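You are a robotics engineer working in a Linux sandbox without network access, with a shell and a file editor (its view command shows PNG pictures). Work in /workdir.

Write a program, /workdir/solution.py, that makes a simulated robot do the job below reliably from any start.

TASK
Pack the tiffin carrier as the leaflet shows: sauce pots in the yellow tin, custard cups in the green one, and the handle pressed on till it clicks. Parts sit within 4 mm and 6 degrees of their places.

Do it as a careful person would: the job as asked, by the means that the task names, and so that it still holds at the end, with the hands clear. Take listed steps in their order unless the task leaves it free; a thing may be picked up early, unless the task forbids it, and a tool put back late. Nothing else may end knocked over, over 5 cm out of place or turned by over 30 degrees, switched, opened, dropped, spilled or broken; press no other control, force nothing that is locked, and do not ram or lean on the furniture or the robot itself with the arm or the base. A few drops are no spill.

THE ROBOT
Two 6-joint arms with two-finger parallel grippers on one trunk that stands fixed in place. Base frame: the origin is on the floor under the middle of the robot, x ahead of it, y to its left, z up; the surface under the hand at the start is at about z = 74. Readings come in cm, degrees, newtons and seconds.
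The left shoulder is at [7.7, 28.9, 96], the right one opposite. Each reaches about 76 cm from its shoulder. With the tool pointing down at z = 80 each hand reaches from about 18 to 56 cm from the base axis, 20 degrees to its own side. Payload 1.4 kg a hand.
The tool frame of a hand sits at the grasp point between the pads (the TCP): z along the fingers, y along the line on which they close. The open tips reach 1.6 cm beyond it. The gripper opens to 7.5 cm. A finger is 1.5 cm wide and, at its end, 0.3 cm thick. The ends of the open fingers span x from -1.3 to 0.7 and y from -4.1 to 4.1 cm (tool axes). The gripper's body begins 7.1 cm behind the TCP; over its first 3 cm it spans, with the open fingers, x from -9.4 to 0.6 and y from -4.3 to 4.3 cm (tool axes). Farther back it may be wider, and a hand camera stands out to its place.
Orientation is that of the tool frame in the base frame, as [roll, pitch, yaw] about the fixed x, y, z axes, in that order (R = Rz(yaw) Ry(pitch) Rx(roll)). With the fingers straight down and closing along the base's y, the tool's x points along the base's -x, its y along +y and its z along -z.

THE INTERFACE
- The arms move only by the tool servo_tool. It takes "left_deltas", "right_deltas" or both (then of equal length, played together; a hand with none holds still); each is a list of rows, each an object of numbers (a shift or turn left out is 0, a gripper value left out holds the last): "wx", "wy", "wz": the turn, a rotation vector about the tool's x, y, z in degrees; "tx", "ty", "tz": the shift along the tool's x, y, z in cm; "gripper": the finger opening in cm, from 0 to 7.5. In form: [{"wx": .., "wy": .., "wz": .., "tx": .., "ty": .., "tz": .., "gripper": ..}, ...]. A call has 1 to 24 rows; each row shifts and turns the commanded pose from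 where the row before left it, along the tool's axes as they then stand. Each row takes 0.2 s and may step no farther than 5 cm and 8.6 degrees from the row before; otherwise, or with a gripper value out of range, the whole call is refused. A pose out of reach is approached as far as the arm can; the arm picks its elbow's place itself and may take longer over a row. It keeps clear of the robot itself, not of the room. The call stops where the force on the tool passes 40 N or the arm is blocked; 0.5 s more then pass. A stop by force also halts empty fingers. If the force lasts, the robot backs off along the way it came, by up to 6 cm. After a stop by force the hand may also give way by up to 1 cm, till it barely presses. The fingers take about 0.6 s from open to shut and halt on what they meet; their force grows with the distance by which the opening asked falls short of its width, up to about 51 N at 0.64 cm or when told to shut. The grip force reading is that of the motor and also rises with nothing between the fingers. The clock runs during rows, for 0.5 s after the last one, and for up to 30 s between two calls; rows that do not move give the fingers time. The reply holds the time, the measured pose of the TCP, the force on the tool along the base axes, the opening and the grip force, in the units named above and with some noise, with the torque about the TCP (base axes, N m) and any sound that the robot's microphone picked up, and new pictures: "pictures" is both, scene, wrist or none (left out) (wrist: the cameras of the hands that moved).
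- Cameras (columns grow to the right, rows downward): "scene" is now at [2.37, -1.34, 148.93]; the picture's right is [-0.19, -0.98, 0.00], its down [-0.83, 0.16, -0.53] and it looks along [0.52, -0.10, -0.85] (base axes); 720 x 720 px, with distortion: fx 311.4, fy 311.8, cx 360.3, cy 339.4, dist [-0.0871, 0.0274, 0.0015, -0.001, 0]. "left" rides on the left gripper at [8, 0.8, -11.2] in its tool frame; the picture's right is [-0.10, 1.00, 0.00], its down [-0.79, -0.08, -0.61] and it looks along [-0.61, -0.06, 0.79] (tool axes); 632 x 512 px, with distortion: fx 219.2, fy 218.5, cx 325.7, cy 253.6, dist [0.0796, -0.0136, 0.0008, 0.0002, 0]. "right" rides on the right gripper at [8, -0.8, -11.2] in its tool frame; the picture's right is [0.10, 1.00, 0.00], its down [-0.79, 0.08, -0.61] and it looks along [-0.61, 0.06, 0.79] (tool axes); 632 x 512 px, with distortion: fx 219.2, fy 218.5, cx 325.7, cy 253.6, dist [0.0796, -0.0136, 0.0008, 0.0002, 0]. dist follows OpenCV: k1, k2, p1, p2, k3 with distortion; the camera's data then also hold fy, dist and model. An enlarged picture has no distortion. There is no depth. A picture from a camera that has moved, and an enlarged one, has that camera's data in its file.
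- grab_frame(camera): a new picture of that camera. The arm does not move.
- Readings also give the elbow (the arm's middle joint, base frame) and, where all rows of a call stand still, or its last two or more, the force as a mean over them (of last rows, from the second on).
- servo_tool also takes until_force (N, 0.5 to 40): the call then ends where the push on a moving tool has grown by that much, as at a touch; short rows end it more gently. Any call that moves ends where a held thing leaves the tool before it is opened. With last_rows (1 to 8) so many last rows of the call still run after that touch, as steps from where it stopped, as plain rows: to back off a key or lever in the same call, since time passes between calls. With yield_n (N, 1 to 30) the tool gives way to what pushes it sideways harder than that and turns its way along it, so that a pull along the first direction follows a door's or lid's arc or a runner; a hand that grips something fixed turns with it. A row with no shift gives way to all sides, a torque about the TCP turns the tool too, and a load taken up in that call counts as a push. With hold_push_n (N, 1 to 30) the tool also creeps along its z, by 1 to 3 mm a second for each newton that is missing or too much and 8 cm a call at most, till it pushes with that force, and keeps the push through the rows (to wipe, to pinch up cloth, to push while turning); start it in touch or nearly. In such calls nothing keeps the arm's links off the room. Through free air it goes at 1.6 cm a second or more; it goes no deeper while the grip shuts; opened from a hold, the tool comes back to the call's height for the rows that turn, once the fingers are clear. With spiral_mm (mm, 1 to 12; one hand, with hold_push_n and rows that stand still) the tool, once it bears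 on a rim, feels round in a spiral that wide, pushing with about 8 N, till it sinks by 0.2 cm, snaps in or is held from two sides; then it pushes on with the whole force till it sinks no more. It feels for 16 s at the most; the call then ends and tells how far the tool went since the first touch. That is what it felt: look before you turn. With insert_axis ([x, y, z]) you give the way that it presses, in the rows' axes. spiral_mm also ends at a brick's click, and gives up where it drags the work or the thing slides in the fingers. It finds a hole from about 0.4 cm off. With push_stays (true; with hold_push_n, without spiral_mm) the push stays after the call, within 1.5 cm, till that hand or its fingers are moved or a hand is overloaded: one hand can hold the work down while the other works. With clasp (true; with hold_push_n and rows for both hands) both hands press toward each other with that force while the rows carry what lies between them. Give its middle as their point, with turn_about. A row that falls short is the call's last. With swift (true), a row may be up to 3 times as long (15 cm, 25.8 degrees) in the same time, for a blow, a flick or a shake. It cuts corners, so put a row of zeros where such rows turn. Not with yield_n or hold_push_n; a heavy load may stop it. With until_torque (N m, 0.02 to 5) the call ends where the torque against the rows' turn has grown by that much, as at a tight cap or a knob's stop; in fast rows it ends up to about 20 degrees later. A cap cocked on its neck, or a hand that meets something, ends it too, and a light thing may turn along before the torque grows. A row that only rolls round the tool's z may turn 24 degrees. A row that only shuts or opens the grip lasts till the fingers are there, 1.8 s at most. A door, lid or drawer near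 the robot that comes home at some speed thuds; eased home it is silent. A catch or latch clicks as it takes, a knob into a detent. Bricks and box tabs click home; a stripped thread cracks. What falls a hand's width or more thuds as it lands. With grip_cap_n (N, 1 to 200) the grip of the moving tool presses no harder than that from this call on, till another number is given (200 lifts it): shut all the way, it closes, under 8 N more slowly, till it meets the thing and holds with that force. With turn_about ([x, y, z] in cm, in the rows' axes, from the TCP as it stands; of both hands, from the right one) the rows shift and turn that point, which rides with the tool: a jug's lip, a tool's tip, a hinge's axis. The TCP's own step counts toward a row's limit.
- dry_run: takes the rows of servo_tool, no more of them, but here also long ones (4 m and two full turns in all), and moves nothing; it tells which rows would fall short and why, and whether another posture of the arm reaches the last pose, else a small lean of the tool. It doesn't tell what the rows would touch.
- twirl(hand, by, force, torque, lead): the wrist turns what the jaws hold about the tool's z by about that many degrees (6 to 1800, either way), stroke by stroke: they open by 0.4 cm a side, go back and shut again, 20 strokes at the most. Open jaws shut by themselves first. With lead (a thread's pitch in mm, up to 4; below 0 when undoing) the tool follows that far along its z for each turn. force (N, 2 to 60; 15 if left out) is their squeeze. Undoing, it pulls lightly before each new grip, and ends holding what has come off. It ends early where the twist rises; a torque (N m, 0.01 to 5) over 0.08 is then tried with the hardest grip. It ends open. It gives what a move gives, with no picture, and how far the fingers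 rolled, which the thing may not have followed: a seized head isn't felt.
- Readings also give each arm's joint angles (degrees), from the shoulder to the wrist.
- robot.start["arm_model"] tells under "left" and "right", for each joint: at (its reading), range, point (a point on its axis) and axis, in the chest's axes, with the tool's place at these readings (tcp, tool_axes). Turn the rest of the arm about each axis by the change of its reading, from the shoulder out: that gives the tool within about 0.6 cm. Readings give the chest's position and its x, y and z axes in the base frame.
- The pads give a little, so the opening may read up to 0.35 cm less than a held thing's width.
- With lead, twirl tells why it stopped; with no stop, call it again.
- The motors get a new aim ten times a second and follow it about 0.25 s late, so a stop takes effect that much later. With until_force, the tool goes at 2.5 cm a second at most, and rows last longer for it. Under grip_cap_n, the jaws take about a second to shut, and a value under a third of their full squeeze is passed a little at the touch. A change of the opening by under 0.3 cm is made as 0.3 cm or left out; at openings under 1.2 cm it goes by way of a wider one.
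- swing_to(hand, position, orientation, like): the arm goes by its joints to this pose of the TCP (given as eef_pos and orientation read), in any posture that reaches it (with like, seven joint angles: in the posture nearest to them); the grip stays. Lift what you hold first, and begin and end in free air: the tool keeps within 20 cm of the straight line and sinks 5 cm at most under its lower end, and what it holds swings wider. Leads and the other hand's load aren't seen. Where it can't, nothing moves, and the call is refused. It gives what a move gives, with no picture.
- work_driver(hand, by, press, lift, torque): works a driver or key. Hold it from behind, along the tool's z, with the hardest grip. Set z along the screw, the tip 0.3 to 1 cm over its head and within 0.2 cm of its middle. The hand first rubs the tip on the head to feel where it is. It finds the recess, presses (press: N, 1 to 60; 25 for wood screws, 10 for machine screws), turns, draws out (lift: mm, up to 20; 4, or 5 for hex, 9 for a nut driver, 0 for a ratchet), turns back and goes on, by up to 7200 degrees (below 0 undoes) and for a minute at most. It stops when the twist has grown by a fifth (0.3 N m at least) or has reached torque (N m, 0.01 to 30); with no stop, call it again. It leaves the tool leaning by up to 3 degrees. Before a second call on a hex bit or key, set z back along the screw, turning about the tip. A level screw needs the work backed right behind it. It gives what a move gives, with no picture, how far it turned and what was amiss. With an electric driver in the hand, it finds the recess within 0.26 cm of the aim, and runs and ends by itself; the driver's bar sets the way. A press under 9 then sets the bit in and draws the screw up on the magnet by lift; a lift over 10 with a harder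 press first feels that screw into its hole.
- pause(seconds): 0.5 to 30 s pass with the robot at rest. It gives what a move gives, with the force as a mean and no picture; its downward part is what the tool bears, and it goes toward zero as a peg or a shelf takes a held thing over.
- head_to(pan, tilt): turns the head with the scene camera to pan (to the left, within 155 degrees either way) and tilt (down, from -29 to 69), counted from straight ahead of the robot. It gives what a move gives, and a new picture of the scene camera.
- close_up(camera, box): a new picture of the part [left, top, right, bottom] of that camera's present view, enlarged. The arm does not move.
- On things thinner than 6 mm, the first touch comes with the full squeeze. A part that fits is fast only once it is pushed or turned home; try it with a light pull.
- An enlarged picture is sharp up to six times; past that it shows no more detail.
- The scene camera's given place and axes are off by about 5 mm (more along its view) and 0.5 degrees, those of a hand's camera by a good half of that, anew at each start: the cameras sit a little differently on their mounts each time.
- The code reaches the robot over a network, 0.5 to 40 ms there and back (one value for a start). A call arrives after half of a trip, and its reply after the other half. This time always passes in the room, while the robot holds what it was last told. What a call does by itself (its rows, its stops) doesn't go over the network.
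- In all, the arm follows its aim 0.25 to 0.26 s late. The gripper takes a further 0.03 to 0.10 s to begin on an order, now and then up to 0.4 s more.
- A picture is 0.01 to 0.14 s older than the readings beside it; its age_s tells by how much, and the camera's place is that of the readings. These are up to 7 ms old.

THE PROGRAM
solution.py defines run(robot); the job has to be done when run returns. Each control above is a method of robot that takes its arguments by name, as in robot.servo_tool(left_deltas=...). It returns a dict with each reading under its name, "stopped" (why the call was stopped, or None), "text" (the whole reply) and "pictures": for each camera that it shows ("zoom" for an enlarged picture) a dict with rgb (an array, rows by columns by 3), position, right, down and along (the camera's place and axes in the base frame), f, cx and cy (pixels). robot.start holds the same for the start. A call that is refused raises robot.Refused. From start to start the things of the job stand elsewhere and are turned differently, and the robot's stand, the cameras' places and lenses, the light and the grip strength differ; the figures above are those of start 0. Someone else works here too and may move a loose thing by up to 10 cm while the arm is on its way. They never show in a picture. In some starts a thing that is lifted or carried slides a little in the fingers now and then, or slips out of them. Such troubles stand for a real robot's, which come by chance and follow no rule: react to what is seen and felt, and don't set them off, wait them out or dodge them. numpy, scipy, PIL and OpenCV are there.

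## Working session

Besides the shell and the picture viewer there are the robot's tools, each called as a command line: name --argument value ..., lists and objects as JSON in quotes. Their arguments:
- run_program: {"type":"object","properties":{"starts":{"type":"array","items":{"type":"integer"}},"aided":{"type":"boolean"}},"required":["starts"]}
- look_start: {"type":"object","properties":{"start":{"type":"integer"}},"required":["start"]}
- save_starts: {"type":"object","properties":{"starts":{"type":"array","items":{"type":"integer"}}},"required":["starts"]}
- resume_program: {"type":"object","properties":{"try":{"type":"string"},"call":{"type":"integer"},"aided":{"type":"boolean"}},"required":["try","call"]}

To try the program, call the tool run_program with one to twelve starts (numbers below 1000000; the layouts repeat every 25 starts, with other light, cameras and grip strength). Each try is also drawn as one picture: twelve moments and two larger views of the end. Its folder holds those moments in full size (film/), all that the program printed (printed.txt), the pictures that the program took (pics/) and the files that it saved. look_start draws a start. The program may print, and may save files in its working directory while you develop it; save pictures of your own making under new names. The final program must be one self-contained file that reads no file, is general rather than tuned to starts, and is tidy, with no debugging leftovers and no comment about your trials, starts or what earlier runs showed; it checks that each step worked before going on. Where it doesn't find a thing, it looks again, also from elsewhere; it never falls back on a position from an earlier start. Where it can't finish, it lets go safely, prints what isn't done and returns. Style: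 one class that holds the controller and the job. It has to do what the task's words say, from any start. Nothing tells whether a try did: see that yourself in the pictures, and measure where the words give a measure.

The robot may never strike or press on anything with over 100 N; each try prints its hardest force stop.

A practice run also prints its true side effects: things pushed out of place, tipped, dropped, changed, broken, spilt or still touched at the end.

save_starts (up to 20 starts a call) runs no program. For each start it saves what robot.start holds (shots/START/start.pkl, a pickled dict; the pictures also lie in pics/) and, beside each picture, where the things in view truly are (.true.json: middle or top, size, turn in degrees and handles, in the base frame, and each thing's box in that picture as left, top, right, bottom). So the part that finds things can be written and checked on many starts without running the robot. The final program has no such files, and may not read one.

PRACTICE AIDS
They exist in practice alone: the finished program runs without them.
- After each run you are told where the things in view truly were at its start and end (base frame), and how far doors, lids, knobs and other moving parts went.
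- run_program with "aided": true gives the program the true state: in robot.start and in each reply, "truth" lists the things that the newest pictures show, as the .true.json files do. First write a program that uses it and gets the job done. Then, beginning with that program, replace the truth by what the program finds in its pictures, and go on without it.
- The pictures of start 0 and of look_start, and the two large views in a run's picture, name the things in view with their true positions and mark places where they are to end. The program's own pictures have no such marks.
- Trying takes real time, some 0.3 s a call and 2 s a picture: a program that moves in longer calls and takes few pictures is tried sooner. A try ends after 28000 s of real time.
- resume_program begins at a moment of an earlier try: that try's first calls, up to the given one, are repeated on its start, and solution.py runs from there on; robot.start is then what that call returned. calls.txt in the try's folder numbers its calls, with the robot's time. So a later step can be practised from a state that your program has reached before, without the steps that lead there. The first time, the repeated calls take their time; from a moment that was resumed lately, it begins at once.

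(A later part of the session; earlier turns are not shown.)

```bash
cd /workdir; cat src/1_geometry.py src/2_shapes.py src/3_matching.py
```

```text
"""Packs the tiffin carrier in the leaflet's order and presses its handle on.

Lengths are in cm and angles in degrees. A pose is a 4 x 4 matrix. A part's own frame lies in the middle
of its underside, with z up and x along the line of the rods. The world is what the scene camera sees;
the hands' errors against it are estimated from the pictures as the job goes on.
"""
import contextlib
import itertools
import math

import cv2
import numpy as np
from numpy.linalg import inv, norm
from scipy.spatial import ConvexHull
from scipy.spatial.transform import Rotation

X, Y, Z = np.eye(3)

SIDE = {"left": 1, "right": -1}
UPPER_ARM, FOREARM, ELBOW_BEND, WRIST = 26.4, 25.224, 13.79, 7.4
TCP_FROM_WRIST = np.array([4.4, 0.0, 16.64])
JOINT_MIN = np.array([-100.0, -80.0, 26.0, -87.0, 15.0, -118.0])
JOINT_MAX = np.array([100.0, 110.0, 165.0, 87.0, 165.0, 118.0])
STICK_SLIP = np.array([0.05, 0.08, 0.1, 0.3, 0.08, 0.08])
STIFFNESS = np.array([120.0, 120.0, 110.0, 20.0, 20.0, 17.0])  # N cm for a degree
PLATE_FRONT, PLATE_TOP, COLUMN_RADIUS = 15.5, 85.5, 6.5
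STRETCHED = 55.0  # under this elbow angle, small moves grow rough
PARKED = np.array([-45.0, -14.0, 94.0, 82.0, 90.0, 0.0])

BASE_TOP, ROD_X, ROD_TOP, SLOT_X = 0.76, 6.8, 17.7, 2.65
TIN_FLOOR, TIN_RIM, LUG_BOTTOM, LUG_PLAY = 0.72, 5.0, 3.2, 0.15
GRIP_Z, GRIP_RADIUS = 4.75, 1.0
HANDLE_WEIGHT = 1.2  # N
SEATS = {"blue tin": 0.79, "yellow tin": 5.27, "green tin": 9.75, "lid": 14.12, "handle": 16.4}
PAD = np.array([-0.15, 0.0, 0.8])
SOFT_GRIP = {"pot": 15, "cup": 10}
ON_ITS_SIDE = {"pot": (82,), "cup": (61, 85)}
RIGHTING_STEP = 72
REGRASP_COST = 2.0
SIZE_ERROR = 0.005
CELL = 0.15  # of the view from above
STEPS = ("blue tin", "yellow tin", "first pot", "second pot", "green tin", "first cup", "second cup", "lid", "handle")
HOLDER = {"pot": "yellow tin", "cup": "green tin"}
TINS = ("blue tin", "yellow tin", "green tin")
KIND = {"frame": "frame", "blue tin": "rice tin", "yellow tin": "tin", "first pot": "pot", "second pot": "pot",
        "green tin": "tin", "first cup": "cup", "second cup": "cup", "lid": "lid", "handle": "handle",
        "peg board": "board"}


# ---------------------------------------------------------------- poses and the arms' geometry

def unit(v):
    return v / norm(v, axis=-1, keepdims=True)


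def pose(rotation, position=(0, 0, 0)):
    m = np.eye(4)
    m[:3, :3], m[:3, 3] = rotation, position
    return m


def shift(v):
    return pose(np.eye(3), v)


def turn(axis, degrees):
    return pose(cv2.Rodrigues(axis * math.radians(degrees))[0])


def apply(m, points):
    return points @ m[:3, :3].T + m[:3, 3]


def change(a, b, point=np.zeros(3)):
    """Shift of a body's point and turn of the body, in world axes, from pose a to pose b."""
    spin = Rotation.from_matrix(b[:3, :3] @ a[:3, :3].T).as_rotvec(degrees=True)
    return np.r_[apply(b, point) - apply(a, point), spin]


def changed(a, step, point=np.zeros(3)):
    """The pose that lies this change away from a."""
    pivot = apply(a, point)
    return shift(pivot + step[:3]) @ turn(step[3:], 1) @ shift(-pivot) @ a


def yaw(m):
    return math.degrees(math.atan2(m[1, 0], m[0, 0]))


def lean(m):
    return math.degrees(math.acos(min(1.0, max(-1.0, m[2, 2]))))


def tipped(m):
    """The lean of a thing that is too far over to fall back on its base, else 0."""
    return lean(m) if lean(m) > 40 else 0.0


def shoulder(hand):
    return np.array([6.0, 30.0 * SIDE[hand], 96.0])


def forward(hand, q):
    """The tool's pose at the joint angles q."""
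    side = SIDE[hand]
    angles = np.radians([q[1], q[1] + q[2] - ELBOW_BEND, q[1] + q[2] + q[3]])
    links = np.array([UPPER_ARM, FOREARM, WRIST])
    wrist = [2 + links @ np.sin(angles), 0, links @ np.cos(angles)]
    return (shift(shoulder(hand)) @ turn(Z, -side * q[0]) @ shift(wrist) @ turn(Y, q[1] + q[2] + q[3])
            @ turn(X, side * (90 - q[4])) @ turn(Z, -side * q[5]) @ shift(TCP_FROM_WRIST))


def backward(hand, tool):
    """The elbow-up joint angles for a tool pose, regardless of their limits; None where it is out of reach."""
    side = SIDE[hand]
    x, y, z = apply(tool, -TCP_FROM_WRIST) - shoulder(hand)
    azimuth = math.degrees(math.atan2(y, x))
    r = turn(Z, -azimuth) @ tool
    pitch = math.atan2(r[0, 2], r[2, 2]) % (2 * math.pi)
    out, up = math.hypot(x, y) - 2 - WRIST * math.sin(pitch), z - WRIST * math.cos(pitch)
    cosine = (out ** 2 + up ** 2 - UPPER_ARM ** 2 - FOREARM ** 2) / (2 * UPPER_ARM * FOREARM)
    if abs(cosine) > 1:
        return None
    elbow = math.acos(cosine)
    upper = math.atan2(out, up) - math.atan2(FOREARM * math.sin(elbow), UPPER_ARM + FOREARM * cosine)
    upper, elbow, pitch, swing, roll = np.degrees(
        [upper, elbow, pitch, math.asin(np.clip(-r[1, 2], -1, 1)), math.atan2(r[1, 0], r[1, 1])])
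    elbow += ELBOW_BEND
    return np.array([-side * azimuth, upper, elbow, pitch - upper - elbow, 90 - side * swing, -side * roll])


def link_poses(hand, q):
    """The poses of the upper arm and of the forearm, each with its z along it."""
    upper = shift(shoulder(hand)) @ turn(Z, -SIDE[hand] * q[0]) @ shift(2 * X) @ turn(Y, q[1])
    return upper, upper @ shift(UPPER_ARM * Z) @ turn(Y, q[2] - ELBOW_BEND)


def motor_gap(hand, tool, cloud):
    """The gap between a cloud of points and the wrist's motor, which stands out on the arm's outer side."""
    wrist = apply(tool, -TCP_FROM_WRIST)
    outward = unit(np.cross(tool[:3, 2], np.cross(Z, wrist - shoulder(hand))))
    return norm(cloud - (wrist + 6 * outward), axis=1).min(initial=math.inf) - 5


def dead_band(q):
    """About how far a joint's aim has to be turned back before friction lets the joint follow."""
    return np.array([0.62, 1.6 + 0.9 * math.sin(math.radians(q[1])), 1.8, 1.3, 1.2, 1.0])


# ---------------------------------------------------------------- models of the parts and of the hand
# An edge sample is a row of: point (3), tangent (3), radius of the rod whose outline it is, contrast
# (-1: brighter inside, 1: darker inside, 0: either) and where it shows (1: near side, -1: far side, 0: both).

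def ring(radius, z, count, x=0.0, contrast=0, side=0, rounding=0.0):
    angles = (np.arange(count) + 0.5) * 2 * np.pi / count
    out = np.c_[np.cos(angles), np.sin(angles), np.zeros(count)]
    return np.c_[radius * out + [x, 0, z], np.cross(Z, out), np.tile([rounding, contrast, side], (count, 1))]


def line(a, b, count, contrast=0, radius=0.0):
    a, b = np.array(a, float), np.array(b, float)
    share = (np.arange(count)[:, None] + 0.5) / count
    return np.c_[a + share * (b - a), np.tile(np.r_[unit(b - a), radius, contrast, 0], (count, 1))]


def polyline(corners, counts, contrast=0):
    return np.vstack([line(a, b, count, contrast) for a, b, count in zip(corners, corners[1:], counts)])


def flanks(a, b, radius, count, contrast=0):
    return np.vstack([line(a, b, count, contrast, radius), line(b, a, count, contrast, radius)])


def hoops(radius, heights, x=0.0, count=None):
    return np.vstack([ring(radius, z, count or int(14 * radius) + 4, x)[:, :3] for z in heights])


def lattice(xs, ys, zs):
    return np.array(list(itertools.product(xs, ys, zs)), float)


def solid(points):
    """The planes that bound the points' convex hull."""
    return np.unique(np.round(ConvexHull(points).equations, 4), axis=0)


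def drum(radius, bottom, top, x=0.0):
    return hoops(radius, (bottom, top), x, 24 if radius > 3 else 12)


def shape(edges, pieces, cloud, symmetry=180, bowls=()):
    """Edges to match, convex pieces that hide things (bowls: those open on top) and a cloud to keep clear of."""
    cloud = np.vstack(cloud)
    centre = (cloud.min(0) + cloud.max(0)) / 2
    return {"edges": np.vstack(edges), "pieces": pieces, "solids": [solid(piece) for piece in pieces], "bowls": bowls,
            "cloud": cloud, "centre": centre, "size": norm(cloud - centre, axis=1).max(),
            "turns": range(0, 360, symmetry)}


def resting(model, spot, heading, tilt):
    """The pose of a thing that touches a level surface, with its middle over a spot and tipped towards a heading."""
    place = turn(Z, heading) @ turn(Y, tilt) @ shift(-model["centre"])
    return shift(spot - Z * apply(place, np.vstack(model["pieces"]))[:, 2].min()) @ place


def moved_edges(m, edges):
    return np.c_[apply(m, edges[:, :3]), edges[:, 3:6] @ m[:3, :3].T, edges[:, 6:]]


def assembly(parts):
    """One shape made of several, given as pairs of shape and pose."""
    pieces, bowls = [], []
    for model, place in parts:
        bowls += [len(pieces) + index for index in model["bowls"]]
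        pieces += [apply(place, piece) for piece in model["pieces"]]
    return shape([moved_edges(place, model["edges"]) for model, place in parts], pieces,
                 [apply(place, model["cloud"]) for model, place in parts], bowls=bowls)


def tin_shape(divided, covered=False):
    edges = [flanks([0, 0, 0.8], [0, 0, 4.4], 5.5, 8)]
    if covered:
        edges += [ring(5.53, 4.79, 50, contrast=1, side=1), ring(5.49, 4.97, 50, contrast=-1, side=1)]
    else:
        edges += [ring(5.23, 4.72, 70, contrast=-1, side=-1), ring(5.3, 5.02, 70, contrast=-1, side=1),
                  ring(5.53, 4.85, 50, side=1), ring(5.5, 4.98, 50, side=-1), ring(5.5, 0.52, 40, side=1)]
    pieces, cloud = [drum(5.35, 0.5, 4.87)], [hoops(5.5, (0.5, 2, 3.5, 5)), hoops(5.2, (2, 3.5, 5))]
    for s in (-1, 1):
        edges += [ring(1.1, 4.22, 24, s * ROD_X), ring(0.43, 4.22, 16, s * ROD_X, contrast=1),
                  ring(1.1, 3.24, 12, s * ROD_X, side=1)]
        pieces.append(drum(1.1, 3.24, 4.22, s * ROD_X))
        cloud.append(hoops(1.1, (3.2, 4.2), s * ROD_X))
        if divided:
            edges.append(line([0.14 * s, -4.9 * s, 3.2], [0.14 * s, 4.9 * s, 3.2], 20, contrast=-1))
            cloud.append(lattice([0.14 * s], np.linspace(-5, 5, 21), (2, 3.2)))
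    return shape(edges, pieces, cloud, bowls=[] if covered else [0])


def frame_shape():
    edges, pieces = [ring(5.4, BASE_TOP, 70, contrast=-1)], [drum(5.38, 0, BASE_TOP)]
    cloud = [hoops(radius, [BASE_TOP]) for radius in (1.5, 3.5, 5.4)]
    for s in (-1, 1):
        tab = np.array([[5.6, -1.07, 0.62], [7.87, -1.07, 0.62], [7.87, 1.07, 0.62], [5.6, 1.07, 0.62]]) * [s, s, 1]
        edges += [polyline(tab, (6, 6, 6), contrast=-1), ring(0.2, 17.6, 8, s * ROD_X, side=-1),
                  flanks([s * ROD_X, 0, 1.2], [s * ROD_X, 0, 14], 0.27, 24),
                  flanks([s * ROD_X, 0, 14], [s * ROD_X, 0, 17.3], 0.27, 12)]
        pieces += [drum(0.25, 0, 17.6, s * ROD_X), np.vstack([tab * [1, 1, 0], tab * [1, 1, 0.95]])]
        cloud += [tab * [1, 1, 0], hoops(0.3, np.linspace(0.5, ROD_TOP, 36), s * ROD_X, 4)]
    return shape(edges, pieces, cloud)


def pot_shape():
    edges = [ring(2.0, 2.9, 40, side=1), ring(2.1, 2.85, 40, side=-1), ring(1.81, 0.05, 40),
             ring(2.1, 2.1, 30), flanks([0, 0, 2.2], [0, 0, 2.75], 2.1, 4),
             flanks([0, 0, 0.2], [0, 0, 2], 1.87, 6)]
    return shape(edges, [drum(2.05, 2.2, 2.8), drum(1.75, 0, 2.2)], [hoops(2.1, (0, 1.5, 2.9)), hoops(1, [2.9])], 15)


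def cup_shape():
    belly = ring(1.3, 0.95, 30, side=1, rounding=0.66)
    edges = [ring(2.11, 2.7, 50), ring(1.95, 2.7, 40, side=1), ring(1.9, 2.32, 40, side=-1),
             ring(2.08, 2.44, 36, contrast=-1, side=1), ring(2.08, 2.05, 36, contrast=1, side=1), ring(1.46, 0, 30),
             belly, belly * [1, 1, 1, -1, -1, -1, 1, 1, 1], flanks([0, 0, 1.2], [0, 0, 2.6], 2.06, 6)]
    foot, knee, rim = (hoops(radius, [z], count=16) for radius, z in ((1.42, 0.03), (1.9, 0.9), (2.0, 2.65)))
    cloud = [hoops(2.1, (0, 1.5, 2.7)), hoops(1, [2.7])]
    return shape(edges, [np.vstack([knee, rim]), np.vstack([foot, knee])], cloud, 15, bowls=[0])


def lid_shape():
    edges = [ring(5.52, 0.88, 90, contrast=-1), ring(5.51, 0.62, 60, contrast=-1, side=1),
             ring(1.04, 3.02, 24, contrast=1, side=-1), ring(1.04, 1.37, 24, contrast=1, side=1),
             flanks([0, 0, 1.5], [0, 0, 2.9], 1.04, 6)]
    cloud = [hoops(5.5, (0, 0.9)), hoops(3.5, [1.0]), hoops(1.05, (1.5, 3.2))]
    return shape(edges, [drum(0.9, 1, 3.1), np.vstack([drum(5.4, 0.1, 0.8), drum(1, 1, 1.25)])], cloud, 15)


def handle_shape():
    length, width, under, over = 7.65, 0.85, 1.38, 1.68
    along = shift(Z * GRIP_Z) @ turn(Y, 90)
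    edges = [flanks([-3.75, 0, GRIP_Z], [3.75, 0, GRIP_Z], GRIP_RADIUS, 14)]
    pieces = [lattice((-length, length), (-width, width), (under, over)),
              apply(along, drum(GRIP_RADIUS - 0.03, -4.05, 4.05))]
    cloud = [lattice(np.linspace(-length, length, 31), (-width, width), (under, over)),
             apply(along, hoops(GRIP_RADIUS, np.linspace(-4, 4, 13), count=12))]
    for s in (-1, 1):
        edges += [line([-length, s * width, z], [length, s * width, z], 14) for z in (under, over)]
        edges += [line([s * length, -width, z], [s * length, width, z], 3) for z in (under, over)]
        end = moved_edges(along, ring(0.8, s * 4.03, 10))
        wire = np.array([[5.67, 0, 1.8], [5.67, 0, 3.66], [5.52, 0, 4.2], [5.12, 0, 4.6], [4.58, 0, GRIP_Z],
                         [4.1, 0, GRIP_Z]]) * [s, 1, 1]
        edges += [flanks(a, b, 0.26, count) for a, b, count in zip(wire, wire[1:], (8, 2, 2, 2, 2))]
        edges += [end, ring(0.79, -0.02, 20, s * ROD_X), flanks([s * ROD_X, 0, 0.15], [s * ROD_X, 0, 1.3], 0.79, 5)]
        pieces.append(drum(0.76, 0, under, s * ROD_X))
        cloud += [hoops(0.8, (0, 0.7), s * ROD_X), wire, lattice([5.67 * s], [0], (2.4, 3))]
    return shape(edges, pieces, cloud)


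def board_shape():
    top = np.array([[8.5, -2.5, 1], [8.5, 2.5, 1], [-8.5, 2.5, 1], [-8.5, -2.5, 1], [8.5, -2.5, 1]])
    edges = [polyline(top, (10, 30, 10, 30))]
    edges += [flanks([s * ROD_X, 0, 1.1], [s * ROD_X, 0, 2.2], 0.25, 4) for s in (-1, 1)]
    cloud = [lattice(np.linspace(-8.5, 8.5, 35), np.linspace(-2.5, 2.5, 11), [1]), top * [1, 1, 0]]
    cloud += [hoops(0.25, (1.6, 2.3), s * ROD_X) for s in (-1, 1)]
    return shape(edges, [lattice((-8.5, 8.5), (-2.5, 2.5), (0, 0.95))], cloud)


def finger_outline(opening):
    """The edges of both fingers as the hand's camera sees them, in the tool's frame."""
    corners = np.array([[-4.47, 0.19, -2.86], [-1.63, 0, 0.29], [-0.44, 0, 1.6], [0.53, 0.03, 1.6], [0.6, 0.27, 1.6],
                        [0.62, 0.74, -1.15], [0.62, 1.79, -3.63]]) + Y * opening / 2
    edges = [polyline(corners * [1, s, 1], (14, 7, 4, 3, 10, 14)) for s in (-1, 1)]
    return shape(edges, [], [corners, corners * [1, -1, 1]])


def hand_pieces(hand, opening):
    """Corners of the convex pieces of a hand: the fingers' sections, body, wrist, camera stalk and camera."""
    sections = [(1.6, -0.44, 0.3), (-1.15, -2.9, 0.75), (-4, -6.3, 2.0), (-5, -9, 2.3), (-7.1, -9.4, 2.3)]
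    layers = [lattice((back, 0.6), (opening / 2, opening / 2 + thick), [z]) for z, back, thick in sections]
    pieces = [np.vstack(pair) * [1, s, 1] for s in (-1, 1) for pair in zip(layers, layers[1:])]
    y = 0.8 * SIDE[hand]
    return pieces + [lattice((-9.4, 0.6), (-4.3, 4.3), (-10.5, -7.1)), hoops(4.2, (-28, -10.5), -4.4, 10),
                     lattice((-1, 7), (y - 0.7, y + 0.7), (-13, -11.3)),
                     lattice((6.4, 10), (y - 1.6, y + 1.6), (-13.3, -9.7))]


def pinch(x, y, lowest, heading, tilt):
    """A tool pose with its pads over (x, y), its tips down to lowest and its fingers leaning towards heading."""
    tool = turn(Z, heading) @ turn(Y, 180 - tilt)
    pad = apply(tool, PAD)
    tip = apply(tool, np.array([[-0.44, 0, 1.6], [0.6, 0, 1.6]]))[:, 2].min()
    return shift([x - pad[0], y - pad[1], lowest - tip]) @ tool


def grasp_of(tool, width, play, force, cost):
    """A way to hold a part: the tool's pose in the part's frame, the width held and the fingers' play on each side."""
    return {"tool": tool, "width": width, "play": play, "force": force, "cost": cost}


def handle_grasp(roll, tilt):
    tool = shift(Z * GRIP_Z) @ turn(X, roll) @ pinch(0, 0, -0.55, 0, tilt)
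    return grasp_of(tool, 2 * GRIP_RADIUS, 0.6, 200, abs(roll) / 60 + tilt / 25)


def righting_grasps(kind):
    """The ways to hold a tipped pot or cup across its axis, from all round, with the pads clear of the table."""
    return [grasp_of(shift(Z * (1.5 + 0.6 * math.cos(math.radians(angle)))) @ turn(Y, 180 - angle) @ shift(-PAD),
                     4.2, 0.7, SOFT_GRIP[kind], 0) for angle in range(-180, 180, 6)]


def grasps(kind):
    """The ways to hold a kind of part."""
    def wall(lowest, cost):
        return [grasp_of(turn(Z, -s * 8) @ pinch(0, s * 5.35, lowest, 0, tilt), 0.3, 0.9, 200, cost + abs(tilt) / 25)
                for s in (-1, 1) for tilt in (0, 10, 20, 30, 40)]

    tilts = (-8, 0, 8, 16, 25, 35, 45, 52)
    if kind == "rice tin":
        return wall(3.7, 0)
    if kind == "tin":
        return wall(2.6, 2) + [grasp_of(pinch(0, 0, 1.5, 90, tilt), 0.3, 1.0, 200, abs(tilt - 15) / 25)
                               for tilt in (0, 8, 16, 25, 35, 45)]
    if kind in ("pot", "cup"):
        lowest = 1.45 if kind == "pot" else 1.25
        return [grasp_of(pinch(0, 0, lowest, 0, tilt), 4.2, 0.7, SOFT_GRIP[kind], (tilt / 22) ** 2) for tilt in tilts]
    if kind == "lid":
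        return [grasp_of(pinch(0, 0, 1.6, 0, tilt), 2.1, 1.0, 40, abs(tilt - 10) / 25) for tilt in tilts]
    if kind == "frame":
        return [grasp_of(pinch(ROD_X, 0, 12.5, heading, tilt), 0.6, 1.2, 200, abs(tilt - 16) / 25)
                for heading in (-90, 90) for tilt in (8, 16, 25, 35)]
    return [handle_grasp(roll, tilt) for size in (0, 30, 60, 70, 80, 90, 105, 120) for roll in {-size, size}
            for tilt in (0, 15, 30, 45)]


# ---------------------------------------------------------------- matching models with pictures

def picture_pose(picture):
    return pose(np.c_[picture["right"], picture["down"], picture["along"]], picture["position"])


def pixels(picture, points):
    """Where points, given in the camera's frame, show in the picture."""
    depth = np.maximum(points[..., 2], 0.1)
    x, y = points[..., 0] / depth, points[..., 1] / depth
    if picture.get("dist") is not None:
        k1, k2, p1, p2, k3 = picture["dist"]
        r2 = x * x + y * y
        gain = 1 + r2 * (k1 + r2 * (k2 + r2 * k3))
        x, y = x * gain + 2 * p1 * x * y + p2 * (r2 + 2 * x * x), y * gain + p1 * (r2 + 2 * y * y) + 2 * p2 * x * y
    return np.stack([picture["f"] * x + picture["cx"], picture.get("fy", picture["f"]) * y + picture["cy"]], -1)


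def sample(image, uv):
    uv = uv.astype(np.float32)
    return cv2.remap(image, uv[..., 0], uv[..., 1], cv2.INTER_LINEAR, borderMode=cv2.BORDER_REPLICATE)


def view_of(picture, name, camera):
    """An undistorted picture, smoothed for finding edges, with its camera's name and pose in the world."""
    image = cv2.GaussianBlur(picture["rgb"].astype(np.float32), (0, 0), 0.9)
    return {"image": image, "name": name, "camera": camera, **{key: picture[key] for key in ("f", "cx", "cy")}}


def stitch(pictures):
    """One picture made of close-ups that were taken from the same camera pose."""
    f = pictures[0]["f"]
    lows = np.array([-np.array([p["cx"], p["cy"]]) * f / p["f"] for p in pictures])
    highs = lows + [(np.array(p["rgb"].shape[1::-1]) - 1) * f / p["f"] for p in pictures]
    size = (highs.max(0) - lows.min(0)).astype(int)
    rgb = None
    for picture, low in zip(pictures, lows - lows.min(0)):
        warp = np.c_[np.eye(2) * f / picture["f"], low]
        border = cv2.BORDER_REPLICATE if rgb is None else cv2.BORDER_TRANSPARENT
        rgb = cv2.warpAffine(picture["rgb"], warp, tuple(size), dst=rgb, borderMode=border)
    return {"rgb": rgb, "f": f, "cx": -lows[:, 0].min(), "cy": -lows[:, 1].min()}


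def hidden(points, eye, model):
    """Which points a model hides from the eye, both given in the model's frame; a camera's own housing hides none."""
    out = np.zeros(len(points), bool)
    way, far = unit(eye - points), norm(eye - points, axis=1)
    for index, planes in enumerate(model["solids"]):
        if (planes[:, :3] @ eye + planes[:, 3]).max() < 1.5:
            continue
        rate = way @ planes[:, :3].T
        crossing = -(points @ planes[:, :3].T + planes[:, 3] + 0.03) / np.where(abs(rate) < 1e-9, 1e-9, rate)
        leave = np.where(rate >= 0, crossing, np.inf)
        enter = np.maximum(np.where(rate < 0, crossing, -np.inf).max(1), 0)
        hit = np.minimum(leave.min(1), far) - enter > 0.05
        if index in model["bowls"]:
            hit &= (enter > 0) | (planes[leave.argmin(1), 2] < 0.99)
        out |= hit
    return out


def unhidden(eye, points, blockers):
    """Which world points lie behind none of the blockers, pairs of model and pose."""
    ok, rays = np.ones(len(points), bool), unit(points - eye)
    for model, place in blockers:
        offset = apply(place, model["centre"]) - eye
        near = ok & (offset @ offset - (rays @ offset) ** 2 < (model["size"] + 0.5) ** 2)
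        if near.any():
            back = inv(place)
            ok[near] = ~hidden(apply(back, points[near]), apply(back, eye), model)
    return ok


def in_sight(view, points, blockers):
    """Which world points lie inside the picture and behind none of the blockers."""
    seen = apply(inv(view["camera"]), points)
    uv = pixels(view, seen)
    ok = (seen[:, 2] > 1) & (uv > 3).all(1) & (uv < np.array(view["image"].shape[1::-1]) - 4).all(1)
    ok[ok] = unhidden(view["camera"][:3, 3], points[ok], blockers)
    return ok


def outline(view, model, place, blockers=()):
    """The model's edge samples that show in the view: world points, pixels, normals in the picture, contrasts."""
    edges = model["edges"]
    tangents, radii = edges[:, 3:6], edges[:, 6:7]
    to_eye = apply(inv(place), view["camera"][:3, 3]) - edges[:, :3]
    across = to_eye - tangents * (to_eye * tangents).sum(1, keepdims=True)
    share = np.clip(radii / norm(across, axis=1, keepdims=True), 0, 1)
    across = unit(across)
    outward = share * across + np.sqrt(1 - share ** 2) * np.cross(tangents, across)
    points = apply(place, edges[:, :3] + radii * outward)
    ok = edges[:, 8] * (np.cross(tangents, Z) * to_eye).sum(1) >= 0
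    ok[ok] = in_sight(view, points[ok], [(model, place), *blockers])
    points, to_camera = points[ok], inv(view["camera"])
    uv = pixels(view, apply(to_camera, points))
    ahead = pixels(view, apply(to_camera, points + 0.01 * tangents[ok] @ place[:3, :3].T))
    return points, uv, unit(ahead - uv + 1e-9)[:, ::-1] * [-1, 1], edges[ok, 7]


def edge_strength(gradient, contrast):
    return np.where(contrast != 0, np.maximum(contrast * gradient.mean(-1), 0), np.sqrt((gradient ** 2).mean(-1)))


def nearest_edges(view, uv, normals, contrasts, reach):
    """For each sample, the offset along its normal to the likeliest edge within reach pixels, and a weight."""
    offsets = np.arange(-reach - 2, reach + 3)
    rays = uv[:, None] + offsets[:, None] * normals[:, None]
    sideways = normals[:, None, ::-1] * [1.5, -1.5]
    profile = sum(sample(view["image"], rays + s * sideways) for s in (-1, 0, 1)) / 3
    strength = edge_strength((profile[:, 2:] - profile[:, :-2]) / 2, contrasts[:, None])
    before, peak, after = strength[:, :-2], strength[:, 1:-1], strength[:, 2:]
    weight = np.where((peak >= before) & (peak > after) & (peak > 2), peak / (peak + 8), 0)
    best = np.arange(len(uv)), (weight * np.exp(-(offsets[2:-2] / reach) ** 2)).argmax(1)
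    fraction = 0.5 * (before - after)[best] / np.minimum((before - 2 * peak + after)[best], -1e-6)
    return offsets[2:-2][best[1]] + np.clip(fraction, -0.5, 0.5), weight[best]


def slide(view, model, place, radius, blockers=()):
    """Slides the model across the view, by up to radius, to where its outline meets the most edges."""
    _, uv, normals, contrasts = outline(view, model, place, blockers)
    if not len(uv):
        return place
    ray = apply(inv(view["camera"]) @ place, model["centre"])
    reach = radius * view["f"] / max(ray[2], 1)
    step = max(2, round(reach / 22))
    steps = np.arange(-round(reach / step), round(reach / step) + 1) * step
    if step not in view:
        view[step] = np.gradient(cv2.GaussianBlur(view["image"], (0, 0), 0.6 * step), axis=(0, 1))
    down, right = view[step]
    score = np.zeros((len(steps), len(steps)))
    for (u, v), normal, contrast in zip(np.round(uv).astype(int), normals, contrasts):
        window = np.ix_(np.clip(v + steps, 0, down.shape[0] - 1), np.clip(u + steps, 0, down.shape[1] - 1))
        strength = edge_strength(normal[0] * right[window] + normal[1] * down[window], contrast)
        score += strength / (strength + 10 / step)
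    row, column = np.unravel_index(score.argmax(), score.shape)
    moved = np.array([steps[column], steps[row], 0]) * ray[2] / view["f"]
    return shift(view["camera"][:3, :3] @ moved) @ place


def fit(view, model, guess, spread, blockers=(), reaches=(10, 7, 5, 3, 3), start=None):
    """Fits the model's edges to the view, near a guess whose six errors have the given spread.

    Blur makes a thing look a little larger or smaller than it is, so its size is a seventh unknown.
    Returns the pose, the share of edge samples that were met and the information that the view holds on the pose.
    """
    place = guess if start is None else start
    prior = np.diag(1 / np.r_[spread, SIZE_ERROR] ** 2)
    for reach in reaches:
        points, uv, normals, contrasts = outline(view, model, place, blockers)
        if len(points) < 20:
            return guess, 0.0, np.zeros((6, 6))
        offsets, weights = nearest_edges(view, uv, normals, contrasts, reach)
        seen = apply(inv(view["camera"]), points)
        slope = np.c_[normals, -(normals * seen[:, :2]).sum(1) / seen[:, 2]] * view["f"] / seen[:, 2:]
        slope = slope @ view["camera"][:3, :3].T
        levers = points - apply(place, model["centre"])
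        jacobian = np.c_[slope, np.radians(np.cross(levers, slope)), (levers * slope).sum(1)]
        pull, step = prior @ np.r_[change(place, guess, model["centre"]), 0], np.zeros(7)
        for scale in (reach / 2, reach / 4, reach / 5):
            trust = weights / (1 + ((offsets - jacobian @ step) / scale) ** 2) ** 2 / (reach / 3) ** 2
            information = jacobian.T @ (trust[:, None] * jacobian)
            step = np.linalg.solve(information + prior, jacobian.T @ (trust * offsets) + pull)
        place = changed(place, step[:6], model["centre"])
    information -= np.outer(information[6], information[6]) / (information[6, 6] + prior[6, 6])
    met = (abs(offsets - jacobian @ step) < 1.2) & (weights > 0.2)
    return place, met.sum() / max(len(met), 45), information[:6, :6]


def best_fit(view, model, guess, spread, radius, blockers, tries):
    """The best of several fits that start at various poses within a radius of the guess."""
    scale = view["f"] / norm(apply(guess, model["centre"]) - view["camera"][:3, 3])
    reaches = [reach for reach in (22, 15, 10) if reach <= 0.5 * radius * scale] + [7, 5, 3, 3]
    best, scatter = fit(view, model, guess, spread, blockers, reaches), np.random.default_rng(0)
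    for attempt in range(tries):
        if best[1] > 0.75:
            break
        around, share, slack = (best[0], 0.2, 0.4) if attempt % 2 else (guess, 0.5 if attempt else 0, 1)
        start = changed(around, scatter.normal(0, np.multiply(spread, share)), model["centre"])
        if attempt % 4 < 2:
            start = slide(view, model, start, slack * radius, blockers)
        best = max(best, fit(view, model, guess, spread, blockers, reaches, start), key=lambda found: found[1])
    return best


def agreement(view, model, place, blockers=()):
    """How well the model's edges lie on edges of the view, from 0 to 1, without any fitting."""
    _, uv, normals, contrasts = outline(view, model, place, blockers)
    if len(uv) < 20:
        return 0.0
    offsets, weights = nearest_edges(view, uv, normals, contrasts, 4)
    return np.mean(weights * np.exp(-(offsets / 3) ** 2))


def peaks(score, apart, count):
    """Rows and columns of the highest maxima of a score that lie apart from each other."""
    score = score.copy()
    for _ in range(count):
        row, column = np.unravel_index(score.argmax(), score.shape)
        yield row, column
        cv2.circle(score, (int(column), int(row)), int(apart), float(score.min()), -1)


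def circle_score(image, radius):
    """For each pixel, how much of a circle of this radius around it lies on edges."""
    down, across = np.gradient(cv2.GaussianBlur(image, (0, 0), 1.0), axis=(0, 1))
    score = np.zeros(image.shape[:2], np.float32)
    for angle in np.linspace(0, np.pi, 18, endpoint=False):
        c, s = math.cos(angle), math.sin(angle)
        strength = np.sqrt(((c * down + s * across) ** 2).mean(-1))
        for sign in (-1, 1):
            score += np.roll(strength / (strength + 6), (round(sign * radius * c), round(sign * radius * s)), (0, 1))
    return score
```

```bash
cd /workdir; cat src/5_seeing.py
```

```text
    # ------------------------------------------------------------ looking

    def close_up(self, camera, box):
        return self.robot.close_up(camera=camera, box=[int(edge) for edge in box])["pictures"]["zoom"]

    def camera_pose(self, camera):
        if camera in SIDE:
            return self.tool(camera) @ self.arms[camera]["mount"]
        return self.levelling @ picture_pose(self.lenses["scene"])

    def view(self, camera, points, margin):
        """A close-up that shows these world points and a margin around them."""
        lens, place = self.lenses[camera], self.camera_pose(camera)
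        seen = apply(inv(place), points)
        size = np.array(lens["rgb"].shape[1::-1])
        uv = np.clip(pixels(lens, np.c_[np.clip(seen[:, :2] / seen[:, 2:], -1.4, 1.4), np.ones(len(seen))]), 0, size)
        span = uv.max(0) - uv.min(0) + 2 * margin * lens["f"] / np.median(seen[:, 2])
        half = size * np.clip((span / size).max(), 1 / 4 if camera in SIDE else 1 / 6, 0.95) / 2
        middle = np.clip((uv.min(0) + uv.max(0)) / 2, half, size - half)
        return view_of(self.close_up(camera, np.r_[middle - half, middle + half]), camera, place)

    def table_view(self):
        """The whole table as the scene camera sees it."""
        corners = [[x, y, self.table + z] for x, z in ((19, 0), (74, 8), (55, 22)) for y in (-68, -10, 52)]
        uv = pixels(self.lenses["scene"], apply(inv(self.camera_pose("scene")), np.array(corners)))
        size = self.lenses["scene"]["rgb"].shape[1]
        low, high = np.maximum(uv.min(0), 0), np.minimum(uv.max(0), size - 1)
        side = int(high[1] - low[1])
        lefts = np.linspace(low[0], high[0] - side, math.ceil((high[0] - low[0]) / side))
        pictures = [self.close_up("scene", [left, low[1], left + side, low[1] + side]) for left in lefts]
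        return view_of(stitch(pictures), "scene", self.camera_pose("scene"))

    def blockers(self, name):
        """Whatever may hide the named thing."""
        found = [(self.body(hand, self.reply[hand + "_opening"]), self.tool(hand)) for hand in SIDE]
        found += [(self.shapes["link"], link) for hand in SIDE for link in link_poses(hand, self.read_joints(hand))]
        found += [(self.model(other), place) for other, place in self.standing(name)]
        if self.held and self.held["name"] != name:
            found.append((self.model(self.held["name"]), self.held_pose()))
        return found

    def exposure(self, hand, tool, name, place):
        """The share of a part's upper half that a hand's camera, at a tool pose, sees past the other things."""
        model, eye = self.model(name), (tool @ self.arms[hand]["mount"])[:3, 3]
        points = apply(place, model["cloud"][::len(model["cloud"]) // 24])
        points = points[points[:, 2] > apply(place, model["centre"])[2]]
        return np.mean(unhidden(eye, points, [(self.model(other), there) for other, there in self.standing(name)]))

    def held_pose(self):
        return self.tool(self.held["hand"]) @ self.held["hold"]

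    def match(self, view, name, guess, spread, radius, tries=20):
        """The best fit of a thing within a radius of a guess: pose, quality and information."""
        return best_fit(view, self.model(name), guess, spread, radius, self.blockers(name), tries)

    def quality(self, view, name, place):
        """How well a thing fits the view at just this pose."""
        return fit(view, self.model(name), place, [0.003] * 3 + [0.03] * 3, self.blockers(name), (3, 3))[1]

    def calibrate_camera(self, hand):
        """Finds how a hand's camera sits on its mount, from the outline of the fingers."""
        arm = self.arms[hand]
        for opening in (4.0, 6.0, 2.5):
            self.set_opening(hand, opening)
            fingers = finger_outline(self.reply[hand + "_opening"])
            view = view_of(self.close_up(hand, [205, 175, 445, 369]), hand, arm["mount"])
            start = slide(view, fingers, np.eye(4), 0.8)
            place, quality, _ = fit(view, fingers, np.eye(4), [0.3] * 3 + [0.2] * 3, start=start)
            if quality > 0.5:
                arm["mount"] = inv(place) @ arm["mount"]
                return

    def learn(self, hand, miss, information, point):
        """Updates a hand's joint errors from how far off it was seen to be at a world point (a Kalman step)."""
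        arm, q = self.arms[hand], self.read_joints(hand)
        if arm["seen at"] is not None:
            moved = norm(q - arm["seen at"])
            drift = min(moved, 0.15) + min(0.012 * moved, 0.8)
            arm["covariance"] = arm["covariance"] + np.diag([drift] * 6 + [drift / 6] * 3) ** 2
        arm["seen at"] = q
        jacobian = np.c_[self.jacobian(hand, apply(inv(self.tool(hand)), point)), np.eye(6, 3)]
        floor = np.diag([0.04] * 3 + [0.3] * 3) ** 2
        information = np.linalg.solve(np.eye(6) + information / 6 @ floor, information / 6)
        arm["covariance"] = inv(inv(arm["covariance"]) + jacobian.T @ information @ jacobian)
        arm["error"] = arm["error"] + arm["covariance"] @ jacobian.T @ information @ miss

    def sight(self, hand, name, radius, view=None):
        """Finds a standing thing with a hand's camera and learns from it where the hand truly is."""
        model, place = self.model(name), self.places[name]
        view = view or self.view(hand, apply(place, model["cloud"]), radius)
        seen, quality, information = self.match(view, name, place, [radius] * 3 + [2 * radius] * 3, radius)
        miss = change(seen, place, model["centre"])
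        if quality < 0.5 or norm(miss[:3]) > 1.5 * radius:
            return False
        self.learn(hand, miss, information, apply(place, model["centre"]))
        return True

    def check_hold(self):
        """Measures how the held part lies in the fingers; the old measure stands unless a new one fits better."""
        hand, name = self.held["hand"], self.held["name"]
        if self.exposure(hand, self.tool(hand), name, self.held_pose()) < 0.5:
            return
        view = self.view(hand, apply(self.held_pose(), self.model(name)["cloud"]), 2.0)
        seen = self.held_pose()
        quality = self.quality(view, name, seen) if self.held["measured"] else 0.0
        for enough, spread, radius in ((0.75, [0.7] * 3 + [5] * 3, 1.2), (0.6, [1.5] * 3 + [12] * 3, 2.5)):
            if quality < enough:
                slid = self.match(view, name, self.held_pose(), spread, radius)
                seen, quality = slid[:2] if slid[1] > quality + 0.08 else (seen, quality)
        if quality < 0.42:
            raise RuntimeError(f"the {name} does not lie in the fingers as it should")
        self.held.update(hold=inv(self.tool(hand)) @ seen, measured=True)

    def sight_held(self, view):
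        """Finds the held part in a scene view and learns from it where the hand truly is."""
        name, expected = self.held["name"], self.held_pose()
        centre = self.model(name)["centre"]
        seen, quality, information = self.match(view, name, expected, [0.7] * 3 + [2] * 3, 1.2)
        if quality > 0.55:
            self.learn(self.held["hand"], change(expected, seen, centre), information, apply(expected, centre))
        return quality > 0.55

    # ------------------------------------------------------------ surveying the table

    def on_plane(self, view, point, height):
        """Where the ray from the view's camera through a point meets a height above the table."""
        eye = view["camera"][:3, 3]
        return eye + (point - eye) * (self.table + height - eye[2]) / (point[..., 2:] - eye[2])

    def top_view(self, view):
        """The view laid out on the table's plane, with each pixel's colour against the table's."""
        grid = np.stack(np.meshgrid(np.arange(16, 82, CELL), np.arange(-80, 62, CELL), [self.table],
                                    indexing="ij"), -1)[:, :, 0]
        uv = pixels(view, apply(inv(view["camera"]), grid))
        shown = ((uv > 0) & (uv < view["image"].shape[1::-1])).all(-1)
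        image = sample(view["image"], uv)
        middle = shown & (abs(grid[..., 0] - 46) < 16) & (abs(grid[..., 1] + 5) < 50)
        wood = np.median(image[middle if middle.any() else shown], axis=0)
        return {"grid": grid, "image": image, "wood": wood, "tint": self.tint(image, wood), "shown": shown}

    @staticmethod
    def tint(rgb, wood):
        """Red over green, green over blue and brightness, as logarithms and against the table's."""
        ratio = np.log((rgb + 8) / (wood + 8))
        return np.stack([ratio[..., 0] - ratio[..., 1], ratio[..., 1] - ratio[..., 2], ratio.mean(-1)], -1)

    def unexplained(self, view, top):
        """The pixels of a top view that show none of the known things."""
        free = top["shown"].astype(np.uint8)
        for name, place in self.standing("peg board"):
            for piece in self.model(name)["pieces"]:
                cells = (self.on_plane(view, apply(place, piece), 0) - top["grid"][0, 0])[:, 1::-1] / CELL
                hull = cv2.convexHull(np.round(cells).astype(np.int32))
                cv2.fillConvexPoly(free, hull, 0)
                cv2.polylines(free, [hull], True, 0, 7)
        return free > 0

    def looks_like(self, view, top, name, place):
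        """Whether the colour of a large round thing at a pose is that of the named one."""
        if name == "frame" and self.packed:
            return True
        height = 1.0 if name == "lid" else BASE_TOP
        points = apply(place, hoops(5.52, (2, 3, 4)) if name in TINS else hoops(4, [height]))
        points = points[in_sight(view, points, [(self.model(name), place)] + self.blockers(name))]
        if len(points) < 5:
            return False
        rgb = sample(view["image"], pixels(view, apply(inv(view["camera"]), points))[None])[0]
        red, yellow, bright = np.median(self.tint(rgb, top["wood"]), axis=0)
        if name not in TINS:
            return red < -0.1 and bright > 0.2
        return name == ("yellow tin" if yellow > 0.27 and red > -0.3 else "green tin" if yellow > -0.12 else "blue tin")

    def resting_fit(self, view, name, guess, tries):
        """Fits a thing that stands on the table."""
        guess, spread = shift([*guess[:2, 3], self.table]) @ turn(Z, yaw(guess)), [1, 1, 0.05, 0.1, 0.1, 10]
        return self.match(view, name, guess, spread, 1.0, tries)[:2]

    def find_large(self, view, top, names):
        """Looks for the frame, the tins or the lid among the circles of their size in the top view."""
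        tops = {"rice tin": 4.9, "tin": 4.9, "lid": 0.87}
        tops["frame"] = max([BASE_TOP] + [place[2, 3] + tops[KIND[name]] for name, place in self.packed.items()
                                          if KIND[name] in tops])
        free = cv2.dilate(self.unexplained(view, top).astype(np.uint8), np.ones((15, 15), np.uint8))
        for cell in peaks(circle_score(top["image"], 5.53 / CELL) * free, 5.53 / CELL, 7):
            found = []
            for name in (name for name in names if name not in self.places):
                model, height = self.model(name), tops[KIND[name]]
                guess = shift(self.on_plane(view, top["grid"][cell], height) - Z * height)
                if name != "lid":
                    guess = max((guess @ turn(Z, angle) for angle in range(0, 360 if self.packed else 180, 4)),
                                key=lambda place: agreement(view, model, place))
                place, quality = self.resting_fit(view, name, guess, 1)
                if quality > 0.62 and self.looks_like(view, top, name, place):
                    found.append((quality, name, place))
            if found:
                _, name, place = max(found, key=lambda entry: entry[0])
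                self.places[name] = place

    def find_small(self, view, top, name):
        """Looks by its colour for a pot or cup, which may stand either way up or lie on its side."""
        red, bright = top["tint"][..., 0], top["tint"][..., 2]
        colour = red > 0.15 if KIND[name] == "pot" else (red < -0.1) & (bright > 0.2) & ~self.wide_pale(view, top)
        colour = np.float32(colour & self.unexplained(view, top) & self.on_table(top))
        score = cv2.GaussianBlur(colour, (0, 0), 8) - cv2.GaussianBlur(colour, (0, 0), 24)
        ways = [(0, 0), (0, 180)] + list(itertools.product(range(0, 360, 20), ON_ITS_SIDE[KIND[name]]))
        for cell in (cell for cell in peaks(score, 3 / CELL, 5) if score[cell] > 0.2):
            spot = self.on_plane(view, top["grid"][cell], 1.5) - 1.5 * Z
            near, least = self.view(view["name"], spot + hoops(3, (0, 3)), 1.5), 0.58
            for heading, tilt in ways:
                guess = resting(self.model(name), spot, heading, tilt)
                place, quality, _ = self.match(near, name, guess, [1, 1, 0.05, 1, 1, 10], 1.0, 2 if tilt else 8)
                if quality - 0.05 * bool(tilt) > least:
                    self.places[name], least = place, quality - 0.05 * bool(tilt)
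                if least > 0.8:
                    break
            if name in self.places:
                return

    @staticmethod
    def templates(evidence, top, strokes, width, angles):
        """The likeliest poses on the table's plane of a figure, drawn in strokes of a width, in the evidence."""
        evidence, scores = cv2.resize(evidence.astype(np.float32), None, fx=0.5, fy=0.5), []
        for angle in angles:
            figure = np.zeros((81, 81), np.float32)
            for stroke in strokes:
                cells = apply(turn(Z, angle), np.c_[stroke, np.zeros(len(stroke))])[:, 1::-1] / 0.3 + 40
                cv2.polylines(figure, [np.round(cells).astype(np.int32)], False, 1, round(width / 0.3))
            figure = cv2.GaussianBlur(figure, (0, 0), 1) - cv2.GaussianBlur(figure, (0, 0), 3 + width)
            scores.append(cv2.filter2D(evidence, -1, figure, borderType=cv2.BORDER_CONSTANT))
        best = np.argmax(scores, axis=0)
        return [shift(top["grid"][2 * row, 2 * column]) @ turn(Z, angles[best[row, column]])
                for row, column in peaks(np.max(scores, axis=0), 20, 4)]

    def on_table(self, top):
        x, y = top["grid"][..., 0], top["grid"][..., 1]
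        return (x > self.edges["near"] + 0.5) & (y > self.edges["right"] + 0.5) & (y < self.edges["left"])

    def find_handle(self, view, top):
        """Looks for the handle by its bright metal, lying on its side, leaning or standing."""
        pale, bright = (cv2.morphologyEx(channel, cv2.MORPH_TOPHAT, np.ones((15, 15), np.uint8))
                        for channel in (-top["tint"][..., 0], top["tint"][..., 2]))
        metal = np.clip(pale - 0.05, 0, 0.2) * np.clip(bright - 0.1, 0, 0.5) * (top["tint"][..., 0] < -0.1)
        metal *= self.unexplained(view, top) & self.on_table(top) & ~self.wide_pale(view, top)
        strokes = [[(-7.7, 0), (7.7, 0)]] + [[(6.8 * s, 0), (6.8 * s, 1.3)] for s in (-1, 1)]
        strokes += [[(5.7 * s, 0), (5.7 * s, -2.8), (4.3 * s, -3.3)] for s in (-1, 1)]
        model, blockers, best = self.model("handle"), self.blockers("handle"), (None, 0.5)
        for spot in self.templates(metal, top, strokes, 0.6, range(0, 360, 5)):
            for flip, (roll, height) in itertools.product((0, 180), ((90, 1.0), (90, 1.8), (125, 2.8), (0, 2.0))):
                bar = pose(spot[:3, :3], self.on_plane(view, spot[:3, 3], height + 0.4) - 0.4 * Z)
                guess = bar @ turn(Z, flip) @ turn(X, roll) @ shift(-1.5 * Z)
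                start = slide(view, model, guess, 1.2, blockers)
                place, quality, _ = fit(view, model, guess, [1, 1, 0.5, 5, 5, 8], blockers, start=start)
                if quality > best[1] and not self.at_frame("handle", place):
                    best = place, quality
        if best[0] is not None:
            self.places["handle"] = self.lying_fit(view["name"], best[0])[0]

    def lying_fit(self, camera, guess):
        """Fits the handle in a close-up; it may lean on other things but cannot reach below the table."""
        model = self.model("handle")
        view = self.view(camera, apply(guess, model["cloud"]), 1.5)
        guesses = [changed(guess, np.r_[0, 0, 0, roll * guess[:3, 0]], model["centre"]) for roll in (0, -12, 12)]
        place, quality, _ = max((self.match(view, "handle", rolled, [1, 1, 0.3, 5, 5, 8], 1.0, 8)
                                 for rolled in guesses), key=lambda found: found[1])
        points = apply(place, model["cloud"])
        lowest = points[points[:, 2].argmin()]
        return shift(self.on_plane(view, lowest, max(lowest[2] - self.table, 0)) - lowest) @ place, quality

    def find_board(self, view, top):
        """Looks for the peg board, which is yellower and lighter than the table."""
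        evidence = np.clip(top["tint"][..., 1] + 0.4 * top["tint"][..., 2], -0.1, 0.4) * (top["tint"][..., 0] > -0.15)
        evidence *= self.unexplained(view, top) & self.on_table(top)
        found = [self.resting_fit(view, "peg board", pose(spot[:3, :3], self.on_plane(view, spot[:3, 3], 1) - Z), 4)
                 for spot in self.templates(evidence, top, [[(-6.5, 0), (6.5, 0)]], 4.5, range(0, 180, 5))]
        place, quality = max(found, key=lambda entry: entry[1])
        if quality > 0.62:
            self.places["peg board"] = place

    def wide_pale(self, view, top):
        """The pixels of wide pale surfaces that are none of the parts: the leaflet, the floor and the walls."""
        pale = (top["tint"][..., 0] < -0.15) & (top["tint"][..., 2] > 0.35) & self.unexplained(view, top)
        pale = cv2.morphologyEx(pale.astype(np.uint8), cv2.MORPH_CLOSE, np.ones((5, 5), np.uint8))
        _, labels, stats, _ = cv2.connectedComponentsWithStats(pale)
        wide = (stats[labels, cv2.CC_STAT_AREA] > 2500) & (labels > 0)
        return cv2.dilate(wide.astype(np.uint8), np.ones((5, 5))) > 0

    def find_room(self, view, top):
        """Finds the table's near and side edges, and the foot of the leaflet that stands behind the parts."""
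        xs, ys = top["grid"][:, 0, 0], top["grid"][0, :, 1]
        inside = np.array([place[:2, 3] for _, place in self.standing()] + [[35, -50], [35, 35]])
        low, high = inside.min(0) - 2, inside.max(0) + 2
        profiles = np.median(top["tint"][:, abs(ys + 10) < 55], axis=1), np.median(top["tint"][xs > 32], axis=0)
        x_steps, y_steps = (along[:-6][abs(tint[:-6] - tint[6:]) @ [2, 2, 1] > 0.25]
                            for along, tint in zip((xs, ys), profiles))
        self.edges = {"near": x_steps[x_steps < low[0]].max(initial=xs[0]),
                      "right": y_steps[y_steps < low[1]].max(initial=ys[0]),
                      "left": y_steps[y_steps > high[1]].min(initial=ys[-1])}
        pale = self.wide_pale(view, top) & (top["grid"][..., 0] > 55) & self.on_table(top)
        feet = np.array([top["grid"][pale[:, column].argmax(), column] for column in range(0, pale.shape[1], 7)
                         if pale[:, column].any()]).reshape(-1, 3)
        self.backdrop = np.vstack([feet + [0.3 * z, 0, z] for z in np.arange(0, 26, 1.5)])

    def level(self):
        """Takes the tilt out of the scene camera's pose and finds the table's height, from the standing parts."""
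        found = []
        for name in ("frame", *TINS):
            if name in self.places:
                view = self.view("scene", apply(self.places[name], self.model(name)["cloud"]), 1.0)
                place, quality, _ = self.match(view, name, self.places[name], [1.5] * 3 + [1] * 3, 1.0)
                if quality > 0.7:
                    found.append(place)
        if len(found) > 1:
            up = unit(np.median([place[:3, 2] for place in found], axis=0))
            eye = self.camera_pose("scene")[:3, 3]
            self.levelling = shift(eye) @ turn(np.cross(up, Z), math.degrees(1)) @ shift(-eye)
            self.table = np.median([(self.levelling @ place)[2, 3] for place in found])

    def detect(self, view):
        """Looks in a view for the things whose places are not known."""
        top = self.top_view(view)
        large = [name for name in self.missing() if name in ("frame", *TINS, "lid")]
        if large:
            self.find_large(view, top, large)
        if not len(self.backdrop):
            self.find_room(view, top)
        for name in self.missing():
            if KIND[name] in HOLDER:
                self.find_small(view, top, name)
        if "handle" in self.missing():
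            self.find_handle(view, top)
        if "peg board" in self.missing():
            self.find_board(view, top)

    def missing(self):
        return [name for name in KIND if name not in self.places and name not in self.packed]
```

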